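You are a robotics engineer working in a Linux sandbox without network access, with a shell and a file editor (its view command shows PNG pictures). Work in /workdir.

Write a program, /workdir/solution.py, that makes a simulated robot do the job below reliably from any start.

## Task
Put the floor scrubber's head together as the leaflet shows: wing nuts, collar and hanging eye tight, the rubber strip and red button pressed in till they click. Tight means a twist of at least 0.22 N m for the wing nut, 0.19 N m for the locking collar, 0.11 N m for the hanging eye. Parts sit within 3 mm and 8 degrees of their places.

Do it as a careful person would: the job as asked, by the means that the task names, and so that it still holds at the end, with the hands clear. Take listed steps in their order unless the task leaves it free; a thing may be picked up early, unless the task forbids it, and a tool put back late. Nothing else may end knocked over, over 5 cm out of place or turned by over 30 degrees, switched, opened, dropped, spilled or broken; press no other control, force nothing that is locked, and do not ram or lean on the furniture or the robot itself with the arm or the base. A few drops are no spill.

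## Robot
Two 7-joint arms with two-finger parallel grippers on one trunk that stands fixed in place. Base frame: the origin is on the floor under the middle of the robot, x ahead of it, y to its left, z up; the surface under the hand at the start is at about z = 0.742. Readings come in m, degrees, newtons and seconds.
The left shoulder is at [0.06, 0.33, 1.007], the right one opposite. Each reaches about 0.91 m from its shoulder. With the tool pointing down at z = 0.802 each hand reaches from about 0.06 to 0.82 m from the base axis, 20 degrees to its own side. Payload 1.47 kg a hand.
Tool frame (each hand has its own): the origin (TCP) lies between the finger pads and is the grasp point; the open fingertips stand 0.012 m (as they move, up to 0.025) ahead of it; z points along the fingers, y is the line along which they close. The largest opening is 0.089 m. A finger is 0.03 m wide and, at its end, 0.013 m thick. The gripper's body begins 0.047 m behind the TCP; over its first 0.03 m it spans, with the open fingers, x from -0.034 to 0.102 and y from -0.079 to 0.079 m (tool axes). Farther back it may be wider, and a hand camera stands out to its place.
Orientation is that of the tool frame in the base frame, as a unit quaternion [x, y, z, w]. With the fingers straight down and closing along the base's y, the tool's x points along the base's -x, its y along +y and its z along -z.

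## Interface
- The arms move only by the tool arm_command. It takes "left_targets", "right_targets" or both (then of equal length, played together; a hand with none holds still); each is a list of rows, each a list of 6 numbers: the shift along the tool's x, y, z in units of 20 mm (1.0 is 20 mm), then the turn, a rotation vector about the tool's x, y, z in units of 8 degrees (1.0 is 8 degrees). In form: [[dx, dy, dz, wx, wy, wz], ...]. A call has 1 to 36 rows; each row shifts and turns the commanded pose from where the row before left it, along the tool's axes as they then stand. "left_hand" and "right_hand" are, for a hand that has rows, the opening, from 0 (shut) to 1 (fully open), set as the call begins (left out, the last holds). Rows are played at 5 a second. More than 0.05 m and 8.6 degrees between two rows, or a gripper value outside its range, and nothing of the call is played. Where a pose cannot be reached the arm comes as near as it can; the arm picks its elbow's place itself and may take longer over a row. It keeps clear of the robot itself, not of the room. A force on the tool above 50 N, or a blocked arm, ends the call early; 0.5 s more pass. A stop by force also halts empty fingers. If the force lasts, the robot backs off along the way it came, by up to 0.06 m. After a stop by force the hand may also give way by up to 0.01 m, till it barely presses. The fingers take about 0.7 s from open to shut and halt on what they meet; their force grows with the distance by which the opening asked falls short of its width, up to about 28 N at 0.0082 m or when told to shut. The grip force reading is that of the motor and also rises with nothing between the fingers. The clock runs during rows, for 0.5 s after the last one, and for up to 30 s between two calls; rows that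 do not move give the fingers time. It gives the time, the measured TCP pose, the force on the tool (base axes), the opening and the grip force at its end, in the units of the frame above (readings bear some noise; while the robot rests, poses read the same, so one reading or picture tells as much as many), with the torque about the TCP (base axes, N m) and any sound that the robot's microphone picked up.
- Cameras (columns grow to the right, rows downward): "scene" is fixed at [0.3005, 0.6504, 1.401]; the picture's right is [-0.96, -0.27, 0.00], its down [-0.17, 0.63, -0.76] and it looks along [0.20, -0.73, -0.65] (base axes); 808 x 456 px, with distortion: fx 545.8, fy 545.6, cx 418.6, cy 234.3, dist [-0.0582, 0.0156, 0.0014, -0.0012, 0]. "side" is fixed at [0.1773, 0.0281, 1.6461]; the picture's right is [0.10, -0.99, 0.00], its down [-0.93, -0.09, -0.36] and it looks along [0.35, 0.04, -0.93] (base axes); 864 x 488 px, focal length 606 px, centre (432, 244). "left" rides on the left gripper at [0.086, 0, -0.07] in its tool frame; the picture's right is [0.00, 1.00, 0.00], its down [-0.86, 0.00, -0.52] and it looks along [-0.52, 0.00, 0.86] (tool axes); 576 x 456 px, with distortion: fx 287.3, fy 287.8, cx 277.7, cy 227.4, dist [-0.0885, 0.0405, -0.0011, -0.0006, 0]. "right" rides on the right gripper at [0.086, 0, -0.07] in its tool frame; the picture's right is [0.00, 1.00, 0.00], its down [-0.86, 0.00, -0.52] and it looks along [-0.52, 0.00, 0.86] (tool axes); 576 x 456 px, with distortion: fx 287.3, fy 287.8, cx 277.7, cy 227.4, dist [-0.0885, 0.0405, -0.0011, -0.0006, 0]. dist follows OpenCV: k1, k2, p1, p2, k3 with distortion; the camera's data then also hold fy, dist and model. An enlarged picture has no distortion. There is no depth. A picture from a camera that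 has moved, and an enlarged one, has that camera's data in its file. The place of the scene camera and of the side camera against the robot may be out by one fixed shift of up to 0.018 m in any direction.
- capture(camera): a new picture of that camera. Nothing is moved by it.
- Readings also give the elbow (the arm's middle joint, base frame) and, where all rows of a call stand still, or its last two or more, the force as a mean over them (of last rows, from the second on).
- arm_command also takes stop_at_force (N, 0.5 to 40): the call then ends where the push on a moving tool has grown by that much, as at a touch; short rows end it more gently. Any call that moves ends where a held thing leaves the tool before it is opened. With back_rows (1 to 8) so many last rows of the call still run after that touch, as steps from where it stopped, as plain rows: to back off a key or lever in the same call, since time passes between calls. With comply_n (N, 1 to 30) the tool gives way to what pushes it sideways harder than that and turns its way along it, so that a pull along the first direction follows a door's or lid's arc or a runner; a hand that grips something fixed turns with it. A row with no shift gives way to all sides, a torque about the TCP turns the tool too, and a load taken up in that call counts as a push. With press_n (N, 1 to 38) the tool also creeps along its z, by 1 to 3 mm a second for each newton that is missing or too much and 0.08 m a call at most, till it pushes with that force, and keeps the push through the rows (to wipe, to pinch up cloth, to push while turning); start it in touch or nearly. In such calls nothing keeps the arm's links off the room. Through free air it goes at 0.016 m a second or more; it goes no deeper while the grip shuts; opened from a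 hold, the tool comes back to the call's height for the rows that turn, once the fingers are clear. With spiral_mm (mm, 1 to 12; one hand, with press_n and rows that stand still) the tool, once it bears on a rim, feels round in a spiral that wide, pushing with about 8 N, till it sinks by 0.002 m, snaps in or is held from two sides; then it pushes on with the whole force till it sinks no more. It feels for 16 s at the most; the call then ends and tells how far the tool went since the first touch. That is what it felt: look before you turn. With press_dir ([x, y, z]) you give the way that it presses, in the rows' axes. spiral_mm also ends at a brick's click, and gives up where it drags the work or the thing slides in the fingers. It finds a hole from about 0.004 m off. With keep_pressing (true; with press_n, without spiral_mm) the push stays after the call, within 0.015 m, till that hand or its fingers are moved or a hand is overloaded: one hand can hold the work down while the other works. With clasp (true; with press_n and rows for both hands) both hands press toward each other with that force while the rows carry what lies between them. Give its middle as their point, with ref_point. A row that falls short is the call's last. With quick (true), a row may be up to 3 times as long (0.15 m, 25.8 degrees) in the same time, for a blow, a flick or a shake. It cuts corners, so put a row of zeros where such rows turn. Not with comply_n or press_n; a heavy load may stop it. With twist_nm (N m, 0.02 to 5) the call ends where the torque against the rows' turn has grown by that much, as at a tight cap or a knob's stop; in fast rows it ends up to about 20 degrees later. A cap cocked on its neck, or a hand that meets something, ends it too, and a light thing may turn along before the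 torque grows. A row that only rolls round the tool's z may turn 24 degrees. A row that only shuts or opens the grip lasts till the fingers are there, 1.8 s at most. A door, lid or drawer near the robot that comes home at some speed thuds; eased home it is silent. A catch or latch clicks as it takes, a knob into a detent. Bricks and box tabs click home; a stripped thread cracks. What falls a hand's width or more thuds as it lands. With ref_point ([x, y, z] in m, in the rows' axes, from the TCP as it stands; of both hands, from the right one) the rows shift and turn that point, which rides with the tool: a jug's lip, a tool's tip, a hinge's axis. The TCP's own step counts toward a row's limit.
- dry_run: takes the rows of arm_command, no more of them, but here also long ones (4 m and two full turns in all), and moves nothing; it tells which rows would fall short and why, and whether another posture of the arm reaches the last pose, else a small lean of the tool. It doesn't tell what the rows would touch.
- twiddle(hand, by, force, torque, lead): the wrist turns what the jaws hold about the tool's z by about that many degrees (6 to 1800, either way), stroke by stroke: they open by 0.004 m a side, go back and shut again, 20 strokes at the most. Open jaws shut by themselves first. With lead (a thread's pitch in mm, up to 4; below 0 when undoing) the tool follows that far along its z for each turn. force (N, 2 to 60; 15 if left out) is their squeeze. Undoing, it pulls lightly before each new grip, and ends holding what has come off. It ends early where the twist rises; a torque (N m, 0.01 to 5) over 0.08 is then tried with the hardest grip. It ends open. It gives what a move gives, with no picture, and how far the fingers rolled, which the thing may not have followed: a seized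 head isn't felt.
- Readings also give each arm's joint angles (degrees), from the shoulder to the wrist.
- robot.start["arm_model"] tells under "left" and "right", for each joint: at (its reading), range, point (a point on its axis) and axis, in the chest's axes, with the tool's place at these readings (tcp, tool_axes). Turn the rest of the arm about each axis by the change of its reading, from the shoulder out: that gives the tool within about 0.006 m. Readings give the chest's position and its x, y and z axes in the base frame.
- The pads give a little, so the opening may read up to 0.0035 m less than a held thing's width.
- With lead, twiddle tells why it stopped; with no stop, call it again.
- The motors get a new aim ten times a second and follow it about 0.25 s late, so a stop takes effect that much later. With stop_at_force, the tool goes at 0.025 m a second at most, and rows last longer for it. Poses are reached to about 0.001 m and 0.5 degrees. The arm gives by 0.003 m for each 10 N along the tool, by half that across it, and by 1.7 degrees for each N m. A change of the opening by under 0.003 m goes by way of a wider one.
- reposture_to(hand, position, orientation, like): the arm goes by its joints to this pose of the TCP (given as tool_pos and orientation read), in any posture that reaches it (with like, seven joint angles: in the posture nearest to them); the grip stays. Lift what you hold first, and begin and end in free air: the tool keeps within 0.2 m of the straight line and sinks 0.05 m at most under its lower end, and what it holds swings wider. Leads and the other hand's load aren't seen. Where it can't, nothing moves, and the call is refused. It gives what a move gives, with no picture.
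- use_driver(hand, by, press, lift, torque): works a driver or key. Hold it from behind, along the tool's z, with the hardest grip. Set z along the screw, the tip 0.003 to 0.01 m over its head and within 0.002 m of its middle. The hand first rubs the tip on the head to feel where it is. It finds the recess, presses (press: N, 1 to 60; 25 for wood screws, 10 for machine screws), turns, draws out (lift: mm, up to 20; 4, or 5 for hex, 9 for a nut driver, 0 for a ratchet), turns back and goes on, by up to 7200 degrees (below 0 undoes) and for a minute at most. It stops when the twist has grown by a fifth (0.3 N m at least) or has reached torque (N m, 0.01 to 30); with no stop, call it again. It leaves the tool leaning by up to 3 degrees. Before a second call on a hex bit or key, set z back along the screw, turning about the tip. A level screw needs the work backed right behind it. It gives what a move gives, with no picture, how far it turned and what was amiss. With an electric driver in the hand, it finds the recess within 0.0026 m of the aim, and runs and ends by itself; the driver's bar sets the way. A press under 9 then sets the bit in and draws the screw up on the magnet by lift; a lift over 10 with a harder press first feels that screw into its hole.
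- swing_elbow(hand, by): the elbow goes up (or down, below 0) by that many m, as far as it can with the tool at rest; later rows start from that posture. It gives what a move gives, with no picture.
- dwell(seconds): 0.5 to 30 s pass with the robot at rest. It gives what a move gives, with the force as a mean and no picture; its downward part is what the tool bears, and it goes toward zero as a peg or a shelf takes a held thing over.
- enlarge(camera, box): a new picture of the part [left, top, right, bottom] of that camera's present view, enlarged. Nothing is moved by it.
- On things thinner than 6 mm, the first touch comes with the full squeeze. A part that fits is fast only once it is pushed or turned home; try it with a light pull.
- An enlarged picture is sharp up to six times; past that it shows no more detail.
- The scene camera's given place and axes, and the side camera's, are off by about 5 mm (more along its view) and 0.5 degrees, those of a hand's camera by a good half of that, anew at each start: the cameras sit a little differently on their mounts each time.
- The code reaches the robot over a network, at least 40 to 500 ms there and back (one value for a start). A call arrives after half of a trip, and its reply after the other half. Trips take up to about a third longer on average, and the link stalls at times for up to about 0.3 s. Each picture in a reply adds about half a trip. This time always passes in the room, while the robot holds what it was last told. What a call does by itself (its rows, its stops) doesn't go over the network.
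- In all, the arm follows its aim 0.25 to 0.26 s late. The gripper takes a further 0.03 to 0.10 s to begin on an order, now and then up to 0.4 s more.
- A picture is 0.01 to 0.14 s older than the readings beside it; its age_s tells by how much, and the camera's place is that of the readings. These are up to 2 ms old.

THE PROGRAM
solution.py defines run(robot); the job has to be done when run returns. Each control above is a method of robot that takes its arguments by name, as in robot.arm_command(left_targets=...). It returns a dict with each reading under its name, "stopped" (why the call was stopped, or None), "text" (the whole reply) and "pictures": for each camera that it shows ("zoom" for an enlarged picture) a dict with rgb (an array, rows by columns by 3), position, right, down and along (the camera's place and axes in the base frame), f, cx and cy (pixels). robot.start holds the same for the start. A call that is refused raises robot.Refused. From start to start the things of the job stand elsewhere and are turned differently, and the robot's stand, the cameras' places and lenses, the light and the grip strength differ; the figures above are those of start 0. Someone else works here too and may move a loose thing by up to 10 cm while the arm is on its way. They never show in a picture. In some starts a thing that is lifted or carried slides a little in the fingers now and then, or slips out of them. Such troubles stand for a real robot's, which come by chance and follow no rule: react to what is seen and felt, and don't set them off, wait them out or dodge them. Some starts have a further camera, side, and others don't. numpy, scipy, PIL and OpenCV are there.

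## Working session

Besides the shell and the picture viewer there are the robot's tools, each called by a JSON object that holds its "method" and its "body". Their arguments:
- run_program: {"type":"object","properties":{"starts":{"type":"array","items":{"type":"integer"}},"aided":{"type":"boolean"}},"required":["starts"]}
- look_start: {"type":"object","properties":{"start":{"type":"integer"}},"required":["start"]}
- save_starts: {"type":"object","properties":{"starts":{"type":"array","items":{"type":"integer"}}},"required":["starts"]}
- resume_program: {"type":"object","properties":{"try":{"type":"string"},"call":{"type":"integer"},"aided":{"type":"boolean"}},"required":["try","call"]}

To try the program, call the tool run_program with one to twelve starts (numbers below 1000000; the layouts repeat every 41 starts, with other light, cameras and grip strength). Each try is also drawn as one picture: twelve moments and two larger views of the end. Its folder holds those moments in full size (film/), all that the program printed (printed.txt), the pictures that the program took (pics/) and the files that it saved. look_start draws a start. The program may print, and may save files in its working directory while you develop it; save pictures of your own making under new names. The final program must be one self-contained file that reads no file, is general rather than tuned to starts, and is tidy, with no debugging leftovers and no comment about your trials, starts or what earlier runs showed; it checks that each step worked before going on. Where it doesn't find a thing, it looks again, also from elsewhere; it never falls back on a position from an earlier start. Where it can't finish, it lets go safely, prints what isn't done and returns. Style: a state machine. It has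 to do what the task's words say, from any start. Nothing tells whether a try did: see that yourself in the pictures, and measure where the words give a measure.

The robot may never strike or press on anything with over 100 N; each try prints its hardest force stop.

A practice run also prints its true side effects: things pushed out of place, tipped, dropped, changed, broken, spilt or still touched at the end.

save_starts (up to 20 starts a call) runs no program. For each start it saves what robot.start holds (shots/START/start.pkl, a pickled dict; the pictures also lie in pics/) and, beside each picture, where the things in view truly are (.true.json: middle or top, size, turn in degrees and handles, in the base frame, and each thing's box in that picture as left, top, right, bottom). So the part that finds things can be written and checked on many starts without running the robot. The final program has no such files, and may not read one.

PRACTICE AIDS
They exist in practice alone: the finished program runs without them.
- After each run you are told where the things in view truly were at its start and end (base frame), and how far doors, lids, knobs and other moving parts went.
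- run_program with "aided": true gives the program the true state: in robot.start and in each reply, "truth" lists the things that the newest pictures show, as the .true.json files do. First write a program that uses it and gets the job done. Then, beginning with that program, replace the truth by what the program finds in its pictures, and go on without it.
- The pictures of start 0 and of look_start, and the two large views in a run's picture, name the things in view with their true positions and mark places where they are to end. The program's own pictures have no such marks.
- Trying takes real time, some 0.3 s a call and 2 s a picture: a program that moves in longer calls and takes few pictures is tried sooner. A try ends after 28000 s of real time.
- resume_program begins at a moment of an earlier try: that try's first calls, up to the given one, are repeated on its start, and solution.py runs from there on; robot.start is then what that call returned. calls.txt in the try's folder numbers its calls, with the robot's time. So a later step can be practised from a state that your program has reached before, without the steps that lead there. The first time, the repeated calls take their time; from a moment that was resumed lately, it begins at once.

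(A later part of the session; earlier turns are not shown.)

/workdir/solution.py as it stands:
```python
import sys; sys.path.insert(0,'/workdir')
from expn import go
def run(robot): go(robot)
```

```bash
cd /workdir && wc -l src/*.py && cat build.py
```

```text
    92 src/p10_geometry.py
   206 src/p20_shapes.py
   200 src/p30_vision.py
   141 src/p35_search.py
   290 src/p40_arm.py
   181 src/p50_parts.py
   174 src/p55_sight.py
   256 src/p60_plan.py
   537 src/p70_job.py
  2077 total
"""build.py [dev 'args']: writes solution.py (single file), or the dev wrapper"""
import sys,glob
if len(sys.argv)>1:
    open('/workdir/solution.py','w').write("import sys; sys.path.insert(0,'/workdir')\nfrom devrun import *\ndef run(robot): devrun(robot,%s)\n"%(sys.argv[2] if len(sys.argv)>2 else ''))
else:
    open('/workdir/solution.py','w').write(''.join(open(f).read() for f in sorted(glob.glob('/workdir/src/p*.py'))))
```

```bash
cd /workdir && cat src/p70_job.py
```

```text
# ---------------------------------------------------------------- the job

MOST_SETBACKS = 10
MOST_HOPS = 18
MOST_DRIFT = 40


class State(Enum):
    """Each state is the method of Job of that name, which gives the state that follows."""
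    SURVEY = 'survey'
    CALIBRATE = 'calibrate'
    SORT = 'sort'
    CHOOSE = 'choose'
    LOOK = 'look'
    PLAN = 'plan'
    MAKE_ROOM = 'make_room'
    NUDGE = 'nudge'
    PICK = 'pick'
    SET_DOWN = 'set_down'
    CARRY = 'carry'
    INSERT = 'insert'
    INSERT_STRIP = 'insert_strip'
    CHECK = 'check'
    SCREW = 'screw'
    PRESS = 'press'
    RECOVER = 'recover'
    FINISH = 'finish'


class Job:
    def __init__(self, robot):
        readings = dict(robot.start)
        self.arms = [Arm(robot, side, readings) for side in ('left', 'right')]
        self.world = World(self.arms)
        self.part = self.world.parts[0]
        self.setbacks = self.surveys = self.stopovers = 0
        self.calibrated = self.lost = self.room_made = False
        self.scans, self.views, self.doubted = {}, [], []
        self.way = self.origin = self.holder = self.block_goal = None

    def run(self):
        for arm in self.arms:
            arm.straighten(arm.parking)
        state = State.SURVEY
        while state:
            try:
                state = getattr(self, state.value)()
            except Setback as setback:
                print(f'{self.part.name}, {state.value}: {setback}')
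                self.setbacks += 1
                self.lost |= setback.lost
                state = State.RECOVER if self.setbacks < MOST_SETBACKS else State.FINISH

    # ---- moves and looks that the states share

    def other(self, arm):
        return self.arms[arm is self.arms[0]]

    def travel(self, arm, goal, opening=None, without=None):
        """Takes a hand to a frame, after parking the other one unless that steadies the block."""
        if self.other(arm) is not self.holder:
            self.park(self.other(arm))
        self.cross(arm, goal, opening, without)

    def cross(self, arm, goal, opening=None, without=None):
        if arm.drift > MOST_DRIFT and not arm.load:
            arm.move(*clear_way(self.world, arm, arm.drawn_in(arm.aim.shifted(max(HIGH_UP - arm.aim.p[2], 0) * Z))))
            arm.straighten(arm.pose)
        arm.go(*clear_way(self.world, arm, goal, opening, without), opening=None if arm.load else opening, rest=2)

    def park(self, arm):
        if arm.aim.gap(arm.parking)[0] > 0.02:
            self.cross(arm, arm.parking)
            if arm.drift > MOST_DRIFT / 3:
                arm.straighten(arm.parking)

    def visit(self, points, without=None, seen=(), arms=None, **options):
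        """Brings a hand camera close to the points; gives that arm."""
        arm, tool = viewpoint(self.world, arms or self.arms, points, without, [view.camera.p for view in seen], **options)
        self.travel(arm, tool, LOOKING_OPENING)
        return arm

    def sight_block(self, arm, spot):
        """Finds the block anew from where the hand is; gives the views, that of the spot on the block first."""
        world = self.world
        views = [arm.look(world.block(spot), 0.075)] + [arm.look(world.block((x, 0, 0)), 0.1) for x in (-0.1, 0.1)]
        quality, pose = find_level(BLOCK_KIND, world.block, views, 0.012, 4, world.solids()[1:], spot)
        if quality < 0.3 - 0.025 * self.setbacks:
            raise Setback('the block is not where it was', lost=True)
        world.block = pose
        return views

    def sight_load(self, arm):
        """Finds how the held part sits in the fingers now."""
        pose = arm.pose @ arm.load.pose
        pinched = Pose(pose(self.way.grasp.point), arm.pose.R)
        others = [solid for solid in self.world.solids() if solid[0] is not self.part.shape]
        quality, pose = find_in_hand(self.part.kind, pose, pinched, arm.look_over(self.part.shape, pose, 0.012), others)
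        if quality < 0.18 - 0.03 * self.setbacks and self.part.shape is not STRIP:
            raise Setback('it cannot be made out between the fingers')
        arm.load = arm.load._replace(pose=arm.pose.inv @ pose)

    def sight_seat(self, arm):
        """Finds the part's seat anew, unless the camera sees the block's top at too flat an angle."""
        world, base = self.world, self.part.base
        if self.sees_from_above(arm, arm.pose):
            views = self.sight_block(arm, self.part.seat(self.part.entry * Z))
            if base:
                plate = fit(PLATE, world.block @ base.seated, views, (0.6, 0.6, 0, 0, 0, 0.6), FINE, world.solids(base)[1:])
                base.seated = world.block.inv @ plate

    def sees_from_above(self, arm, tool):
        return angle(tool(arm.mount.p) - self.world.seat(self.part).p, Z) < 58

    def holding(self, arm, pose):
        """The tool's frame that puts the held part at a pose over its seat."""
        return self.world.block @ Pose(self.part.seat.p, self.way.goal.pose.R) @ pose @ arm.load.pose.inv

    def held_pose(self, arm):
        """Where the held part is over its seat."""
        return (self.world.block @ Pose(self.part.seat.p, self.way.goal.pose.R)).inv @ arm.pose @ arm.load.pose

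    def let_go(self, arm):
        """Opens the fingers a little, if they hold anything, and lifts them off."""
        arm.load = None
        if arm.squeezing:
            arm.grip(arm.width + 8 * MM)
        if arm is self.holder:
            self.holder = None
        if arm.pose.p[2] < 0.92:
            arm.move(arm.drawn_in(lifted(arm.pose, HOVER)), step=0.012)

    def steady(self, arm, hold, opening):
        """Grips the block by its end."""
        self.travel(arm, lifted(self.world.block @ hold, HOVER), opening)
        self.sight_block(arm, hold.p)
        if arm.feel(self.world.block @ hold, 4, 5 * MM):
            raise Setback('something is in the way beside the block', lost=True)
        self.holder = arm
        if abs(arm.grip(0) - 0.0575) > 4 * MM:
            raise Setback('the fingers missed the block', lost=True)

    # ---- finding everything

    def survey(self):
        """Scans the bench with both hand cameras, each time from slightly different places."""
        dx, dy = 0.04 * turn(Z, 120 * self.surveys)[0, :2] * bool(self.surveys)
        middle = self.world.board.p[1] if self.calibrated else 0.06
        self.surveys += 1
        for arm in self.arms:
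            y = middle + 0.16 * arm.sign
            area = np.array(list(itertools.product(np.linspace(0.43, 0.79, 7), y + np.linspace(-0.28, 0.28, 10), [0.75])))
            near, far = np.array([0.55 + dx, y + dy, 1.09]), np.array([0.62 - abs(dx), y - dy, 1.08])
            self.scans[arm] = []
            for tool in (arm.frame(near, -140 * arm.sign), arm.frame(far, -heading(far - arm.shoulder), unit(0.1 * X - Z))):
                self.travel(arm, arm.drawn_in(tool), 0.0)
                self.scans[arm].append(arm.scan(area, 2.7))
        views = sum(self.scans.values(), [])
        blocks = search(BLOCK_KIND, BLOCK_KIND.stances(BLOCK_LEVEL - 0.0225), views, (0.47, -0.25), (0.78, 0.33), count=3)
        if not blocks:
            raise Setback('the block was not seen', lost=True)
        if self.calibrated:
            self.world.block = levelled(best_fit(BLOCK_KIND, blocks, views, LEVEL)[1], BLOCK_LEVEL)
        else:
            self.world.block = blocks[0]
            level = BOARD_KIND.around(Pose(BOARD_LEVEL * Z), 4)
            self.world.board = search(BOARD_KIND, level, views, (0.5, -0.15), (0.75, 0.25), [(BLOCK, self.world.block)])[0]
        self.lost = False
        return State.SORT if self.calibrated else State.CALIBRATE

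    def calibrate(self):
        """Measures how each camera sits on its hand, by looking at the block from three sides."""
        world = self.world
        for arm in self.arms[::-1]:
            along = arm.sign * np.sign(world.block.R[1, 0]) * X
            views, guesses, merits = [], [], []
            for spin in np.array([-105, 0, 105]) * arm.sign + wrap(20 * self.setbacks, 50):
                self.visit(world.block([0.03 * along]), arms=[arm], distance=0.1, spins=(spin - 15, spin, spin + 15))
                pair = [arm.look(world.block(x * along), 0.11) for x in (0.09, -0.04)]
                level = find_level(GAUGE_KIND, world.block, pair, 0.016, 4)[1]
                starts = [level.shifted(further * MM * unit(level.p - pair[0].camera.p)) for further in range(-8, 9, 4)]
                quality, guess = best_fit(GAUGE_KIND, starts, pair, ASKEW)
                views, guesses, merits = views + pair, guesses + [guess] * 2, merits + [quality]
            block, mount = calibrate(GAUGE, level, guesses, views)
            if min(*merits, merit(GAUGE_KIND, block, views)) < 0.5 - 0.04 * self.setbacks:
                raise Setback('the views of the block do not agree', lost=True)
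            world.block, arm.mount = block, mount
            for view in self.scans[arm]:
                view.mount = mount
        block = [(BLOCK, world.block)]
        world.board = find_level(BOARD_KIND, world.board, sum(self.scans.values(), []), 0.015, 2, block)[1]
        top = world.board(list(itertools.product(np.linspace(-0.1, 0.1, 20), np.linspace(-0.22, 0.22, 44), [0])))
        for arm, scans in self.scans.items():
            tones = np.concatenate([view.tones_at(top)[view.sees(top, block)] for view in scans])
            arm.wood = arm.wood + np.median(tones, axis=0)[1:]
            for view in scans:
                view.adjust(arm.mount, arm.wood)
        self.calibrated = True
        return State.SORT

    def sort(self):
        dropped = self.part.kind if self.origin else None
        sort_out(self.world, sum(self.scans.values(), []), self.doubted, dropped)
        return State.CHOOSE

    def choose(self):
        """Goes on with the first part of the leaflet that is not done."""
        part = next((part for part in self.world.parts if not part.done), None)
        if part is None:
            return State.FINISH
        if part is not self.part:
            self.part, self.setbacks, self.stopovers, self.room_made, self.origin = part, 0, 0, False, None
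        return State.CHECK if part.seated else State.LOOK

    # ---- taking a part to its seat

    def look(self):
        """Measures the loose part closely, from two sides."""
        part = self.part
        if not part.lying:
            raise Setback('it was not seen', lost=True)
        self.views = []
        for _ in range(2):
            arm = self.visit(part.lying(part.shape.skin), part, self.views)
            self.views += arm.look_over(part.shape, part.lying, 0.03)
        quality, pose = find_part(part.kind, part.lying, self.views, self.world.solids(part))
        if quality < {STRIP: 0.18, PLATE: 0.28}.get(part.shape, 0.35) - 0.008 * self.setbacks:
            if doubts(self.doubted, part.kind, pose) and colouring(part.kind, pose, self.views) > 0.2 and self.may_move():
                part.lying = pose
                return State.NUDGE
            raise self.doubt('it is not where it was seen')
        part.lying = pose
        return State.PLAN

    def doubt(self, reason):
        """The setback for a part that is not where it was thought to lie; that place counts for less from now on."""
        self.doubted.append((self.part.kind, self.part.lying(self.part.shape.centre)))
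        return Setback(reason, lost=True)

    def may_move(self):
        """Counts one more move of the part to a better place, and tells whether that is still within bounds."""
        self.stopovers += 1
        return self.stopovers <= 3 + self.setbacks

    def followable(self, ways, frame):
        """The first of the ways that the arm can really follow; after setbacks the very first are passed over."""
        passed = None
        for count, way in enumerate(itertools.islice(ways, 20)):
            start = picking_frame(way.arm, self.part.lying, way.grasp, way.start)
            ends = [frame @ pose @ way.grasp.tool for pose in way.goal.passes]
            self.park(self.other(way.arm))
            if way.arm.can_follow(lifted(start, HOVER), start, lifted(ends[0], HOVER), *ends):
                passed = way
                if count >= self.setbacks - 1:
                    break
        return passed

    def plan(self):
        """Chooses hand and grasp: straight to the seat if that can be, else by way of a stopover."""
        world, part = self.world, self.part
        self.way = self.followable(carries_to_seat(world, part), world.block)
        cost = self.way.cost if self.way else np.inf
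        if cost > 12 and not self.room_made and world.block.gap(part.lying)[0] < 0.18:
            self.block_goal, eased = elbow_room(world, part)
            if eased < cost - 4:
                return State.MAKE_ROOM
        if not self.way:
            if not self.may_move():
                raise Setback('it cannot be brought into a better position', lost=True)
            self.way = self.followable(detours(world, part), Pose())
        return State.PICK if self.way else State.NUDGE

    def nudge(self):
        """Slides the part a little way with shut fingers, since it cannot be taken or made out as it lies."""
        ways = nudges(self.world, self.part)
        if not ways:
            raise Setback('no hand can get at it as it lies', lost=True)
        _, arm, start, shift = ways[min(self.setbacks // 2, len(ways) - 1)]
        self.travel(arm, lifted(start, HOVER), 0.0)
        if not arm.feel(start, 3, 4 * MM):
            arm.feel(start.shifted(shift), 6, 3 * MM)
            self.part.lying = self.part.lying.shifted((arm.pose.p - start.p - NUDGE_GAP * unit(shift)) * [1, 1, 0])
        back = arm.pose.shifted(3 * MM * (Z - unit(shift)))
        arm.move(back, lifted(back, HOVER), step=0.008)
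        return State.LOOK

    def make_room(self):
        """Slides the block a little away from the part."""
        self.room_made = True
        shift = self.block_goal.p - self.world.block.p
        options = [(cost, arm, hold, opening) for arm in self.arms for cost, hold, opening in holds(self.world, arm)[:1]]
        if options:
            _, arm, hold, opening = min(options, key=lambda option: option[0])
            self.steady(arm, hold, opening)
            arm.feel(arm.pose.shifted(shift), 10, 3 * MM)
            self.world.block = levelled(arm.pose @ hold.inv, BLOCK_LEVEL)
            self.let_go(arm)
            self.sight_block(arm, hold.p)
        return State.LOOK

    def pick(self):
        """Takes a last look from just above the part, comes down on it feeling its way, grips and lifts."""
        part, (_, arm, grasp, start, goal) = self.part, self.way
        self.travel(arm, lifted(picking_frame(arm, part.lying, grasp, start), HOVER), grasp.opening)
        views, others = arm.look_over(part.shape, part.lying, 0.02), self.world.solids(part)
        part.lying = fit(part.shape, part.lying, views + self.views, (0.7, 0.7, 0.5, 0, 0, 2), FINE, others)
        shown = np.any([view.sees(part.lying(part.shape.skin), others) for view in views], axis=0).mean()
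        if shown > 0.4 and merit(part.kind, part.lying, views, others) < 0.13:
            raise self.doubt('it has been moved')
        tool = picking_frame(arm, part.lying, grasp, start)
        spare = tool(hand_dots(round(grasp.width, 3)))[:, 2].min() - part.lying(part.shape.corners)[:, 2].min()
        flat = angle(part.lying.axis, Z) > 45 and spare < 2 * MM
        if not arm.feel(lifted(tool, 5 * MM), 3, 4 * MM):
            arm.feel(lifted(tool, -spare - 1 * MM) if flat else tool, 2.5)
        if arm.pose.gap(tool)[0] > 3.5 * MM:
            raise Setback('the fingers met something on the way down')
        if abs(arm.grip(0) - grasp.width) > min(3.5 * MM, 0.6 * grasp.width):
            raise self.doubt('the fingers did not close on it as expected')
        held = arm.pose.inv @ part.lying.spun(start[0])
        point = held(grasp.point)
        held = held.turned(swing(held.R @ grasp.tool.R[:, 1], Y), point).shifted(-point[1] * Y)
        arm.load, self.origin, part.lying = Load(part.shape, held, arm.width), arm.pose @ held, None
        arm.clicked = False
        arm.go(lifted(tool, HOVER), step=0.007, rest=2)
        self.sight_load(arm)
        return State.SET_DOWN if goal.side is None else State.CARRY

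    def put_down(self, arm, pose):
        """Sets the held part down at a pose on the bench."""
        tool = pose @ arm.load.pose.inv
        self.travel(arm, lifted(tool, HOVER))
        if not arm.feel(lifted(tool, 5 * MM), 3, 4 * MM):
            arm.feel(lifted(tool, -6 * MM), 2)
        self.part.lying = arm.pose @ arm.load.pose
        self.let_go(arm)

    def set_down(self):
        self.put_down(self.way.arm, self.way.goal.pose)
        return State.LOOK

    def carry(self):
        """Brings the part over its seat, and measures both there."""
        world, part, arm = self.world, self.part, self.way.arm
        over = Pose((part.entry + 0.016) * Z)
        if not self.sees_from_above(arm, self.holding(arm, over)):
            self.visit(world.seat(part)([part.entry * Z]), arms=[arm], distance=0.09)
            self.sight_seat(arm)
            self.sight_load(arm)
        self.travel(arm, self.holding(arm, over))
        self.sight_seat(arm)
        self.sight_load(arm)
        if arm.strain(self.holding(arm, Pose()), slack=0.008) == np.inf:
            raise Setback('it has turned too far in the fingers')
        return State.INSERT_STRIP if part.shape is STRIP else State.INSERT

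    def release_in_seat(self, arm):
        part, height = self.part, self.held_pose(arm).p[2]
        part.seated = Pose(part.seat.p + min(height, part.rest) * Z, self.way.goal.pose.R)
        part.clicked = part.fast = part.engaged = arm.clicked and bool(part.pressed_at)
        self.let_go(arm)
        return State.CHECK

    def insert(self):
        """Lowers the part into its seat; where it meets the rim, lifts it, measures again and tries close by."""
        part, arm = self.part, self.way.arm
        for hop in range(MOST_HOPS):
            aside = 0.4 * MM * np.sqrt(max(hop - 1, 0)) * turn(Z, 137.5 * hop)[0]
            arm.go(self.holding(arm, Pose(aside + (part.entry + 2.5 * MM) * Z)), step=0.008)
            bottom = self.holding(arm, Pose(aside + (part.rest - 0.7 * MM) * Z))
            arm.feel(bottom, 2)
            if part.enough < self.held_pose(arm).p[2] < part.entry - 1 * MM:
                arm.feel(bottom, 5)
            if self.held_pose(arm).p[2] < part.enough:
                return self.release_in_seat(arm)
            arm.go(self.holding(arm, Pose((part.entry + 5 * MM) * Z)), step=0.005, rest=2)
            if hop % 3 == 0:
                self.sight_seat(arm)
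            self.sight_load(arm)
        arm.go(self.holding(arm, Pose((part.entry + 0.016) * Z)))
        raise Setback('it does not go in')

    def insert_strip(self):
        """Sets one corner into the slot, squares the strip up in it, slides it to the end and lowers the rest."""
        part, arm, side = self.part, self.way.arm, self.way.goal.side

        def at(along, aside, height, pitch=STRIP_PITCH, roll=STRIP_ROLL):
            return self.holding(arm, strip_by_corner(side, along, aside, height, pitch, roll))

        for _ in range(4):
            arm.go(at(4, -1.4, 12), step=0.006)
            if arm.feel(at(4, -1.4, -8), 2):
                error = self.held_pose(arm)((-0.1, side * 2.9 * MM, 0))[2] - STRIP_TOUCH * MM
                arm.load = arm.load._replace(pose=arm.pose.inv @ (arm.pose @ arm.load.pose).shifted(-error * Z))
            arm.move(at(4, 1.4, STRIP_TOUCH - 0.7), at(4, 0.6, -3.5, roll=0), step=1 * MM, twist=2.5)
            arm.move(at(-2.5, 0.3, -3.5, roll=0), step=2 * MM)
            arm.move(at(-2.5, 0.2, -3.5, 0, 0), twist=0.7)
            arm.feel(at(-2.5, 0.2, -16, 0, 0), 7)
            if arm.clicked or self.held_pose(arm).p[2] < part.enough:
                return self.release_in_seat(arm)
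            arm.go(lifted(arm.pose, 0.022), step=0.005, rest=2)
            self.sight_seat(arm)
            self.sight_load(arm)
        raise Setback('it does not go in')

    # ---- making it fast

    def check(self):
        """Looks from two sides at how the part sits, and tells from that what is left to do."""
        world, part, views = self.world, self.part, []
        for _ in range(2):
            arm = self.visit((world.block @ part.seated)(part.shape.skin[part.shape.skin[:, 2] > 0.012]), part, views)
            views += self.sight_block(arm, part.seated(part.shape.centre))[:3 if part.shape.radius > 0.05 else 1]
        quality, seated = find_seated(world, part, views)
        height = seated.p[2]
        if quality < 0.2 or np.linalg.norm((seated.p - part.seat.p)[:2]) > 2.5 * MM or angle(seated.axis, Z) > 7 \
                or height > part.enough + 1 * MM:
            if not part.engaged:
                part.lying, part.seated = world.block @ seated, None
            raise Setback('it does not sit in its seat', lost=part.engaged)
        part.seated = Pose(seated.p, turn(Z, heading(seated.R[:, 0])))
        if not part.fast and (part.thread or part.pressed_at):
            return State.SCREW if part.thread else State.PRESS
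        if height > part.home + (3.5 if part.clicked else 1.8) * MM:
            part.fast = False
            if not part.engaged:
                part.lying, part.seated = world.block @ seated, None
            raise Setback('it is not fully home')
        part.seated.p[2], part.done = part.home, True
        return State.CHOOSE

    def screw(self):
        """Turns the part down by half turns, while the other hand steadies the block, until the twist is there."""
        world, part, thread = self.world, self.part, self.part.thread
        ways = screwings(world, part)
        if not ways:
            raise Setback('the hands have no room to turn it', lost=True)
        _, worker, holder, hold, opening, axis, last = ways[min(self.setbacks // 2, len(ways) - 1)]
        self.steady(holder, hold, opening)
        height = part.seated.p[2]

        def at(spin):
            return turning_frame(worker, part, world.seat(part)(height * Z), spin, axis)

        wings = heading((world.block @ part.seated).R[:, 0]) - heading(at(0).R[:, 0])
        spin = last + 180 - (0 if part.kind.round else (last - wings) % 180)
        self.travel(worker, lifted(at(spin), HOVER), thread.opening * MM)
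        self.sight_block(worker, part.seated.p)
        if worker.feel(at(spin), 4, 4 * MM):
            raise Setback('the fingers met something on the way down')
        part.engaged, turns, twists = True, 0.0, []
        while not part.fast:
            if turns > (part.rest - part.home) / (thread.pitch * MM) + 3:
                raise Setback('it does not get tight')
            if abs(worker.grip(0) - thread.width * MM) > 0.5 * thread.width * MM:
                raise Setback('the fingers did not close on it as expected')
            part.fast = self.stroke(worker, last, height - part.home < 0.7 * thread.pitch * MM, twists)
            now = worker.spin(worker.pose)
            turns += (spin - now) / 360
            height, spin = max(height - thread.pitch * MM * (spin - now) / 360, part.home), now
            part.seated = Pose(part.seat.p + height * Z, turn(Z, heading(world.block.R.T @ worker.pose.R[:, 0])))
            if not part.fast and spin < last + 4:
                worker.turn_back(lifted(at(spin), BACKSTROKE_LIFT), at(spin + 180), thread.opening * MM)
                spin += 180
        self.let_go(worker)
        self.cross(worker, worker.drawn_in(lifted(worker.pose, 0.03)))
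        self.let_go(holder)
        return State.CHECK

    def stroke(self, arm, last, near_home, twists):
        """Turns the gripped part as far as the spin `last`, in small steps once it is snug; tells whether it is tight.

        `twists` are those measured since it became snug.
        """
        thread = self.part.thread
        if not twists and not arm.roll(arm.spin(arm.pose) - last, thread.pitch * MM, 8 if near_home else 20, twist_nm=0.12):
            if arm.twist(1) < 0.12:
                return False
        while True:
            twists.append(arm.twist(3))
            if twists[-1] > thread.twist or (len(twists) >= 8 and np.mean(twists[-8:]) > 0.87 * thread.twist):
                return True
            if len(twists) >= 6 and max(twists[-6:]) < 0.07:
                twists.clear()
                return False
            if arm.spin(arm.pose) < last + 4:
                return False
            arm.roll(2.5 if max(twists[-4:]) > 0.6 * thread.twist else 5, 0, 5)

    def press(self):
        """Presses on the part with shut fingers, harder each time, until it clicks."""
        world, part = self.world, self.part
        for force, point in itertools.product((10, 25), part.pressed_at):
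            ways = pressings(world, part, point)
            if not ways:
                raise Setback('no hand has room to press it', lost=True)
            _, arm, tool = ways[0]
            self.travel(arm, lifted(tool, 0.02), 0.0)
            arm.clicked, part.engaged = False, True
            arm.go(lifted(tool, 4 * MM), step=0.008)
            arm.feel(lifted(tool, part.home - part.seated.p[2] - 0.4 * MM * force - 2 * MM), force)
            arm.go(lifted(tool, 0.02), step=0.012)
            if arm.clicked:
                part.clicked = True
                break
        part.fast = True
        return State.CHECK

    # ---- when things go wrong, and the end

    def recover(self):
        """Puts back what is held and frees the hands; then looks for whatever has been lost sight of."""
        for arm in sorted(self.arms, key=lambda arm: arm is self.holder):
            if arm.load:
                arm.move(arm.drawn_in(lifted(arm.pose, 0.02)), step=0.007)
                self.put_down(arm, self.origin)
            self.let_go(arm)
        return State.SURVEY if self.lost or not self.calibrated else State.CHOOSE

    def finish(self):
        """Leaves the hands empty and clear, and tells what is not done."""
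        for arm in sorted(self.arms, key=lambda arm: arm is self.holder):
            if arm.load:
                arm.move(arm.pose.shifted((BOARD_LEVEL - arm.pose.p[2]) * Z), step=3 * MM, stop_at_force=3)
            self.let_go(arm)
        for arm in self.arms:
            try:
                self.park(arm)
            except Setback:
                arm.move(arm.drawn_in(lifted(arm.pose, 0.1)))
        missing = [part.name for part in self.world.parts if not part.done]
        print('Not done: ' + ', '.join(missing) if missing else 'The scrubber head is put together.')


def run(robot):
    Job(robot).run()
```

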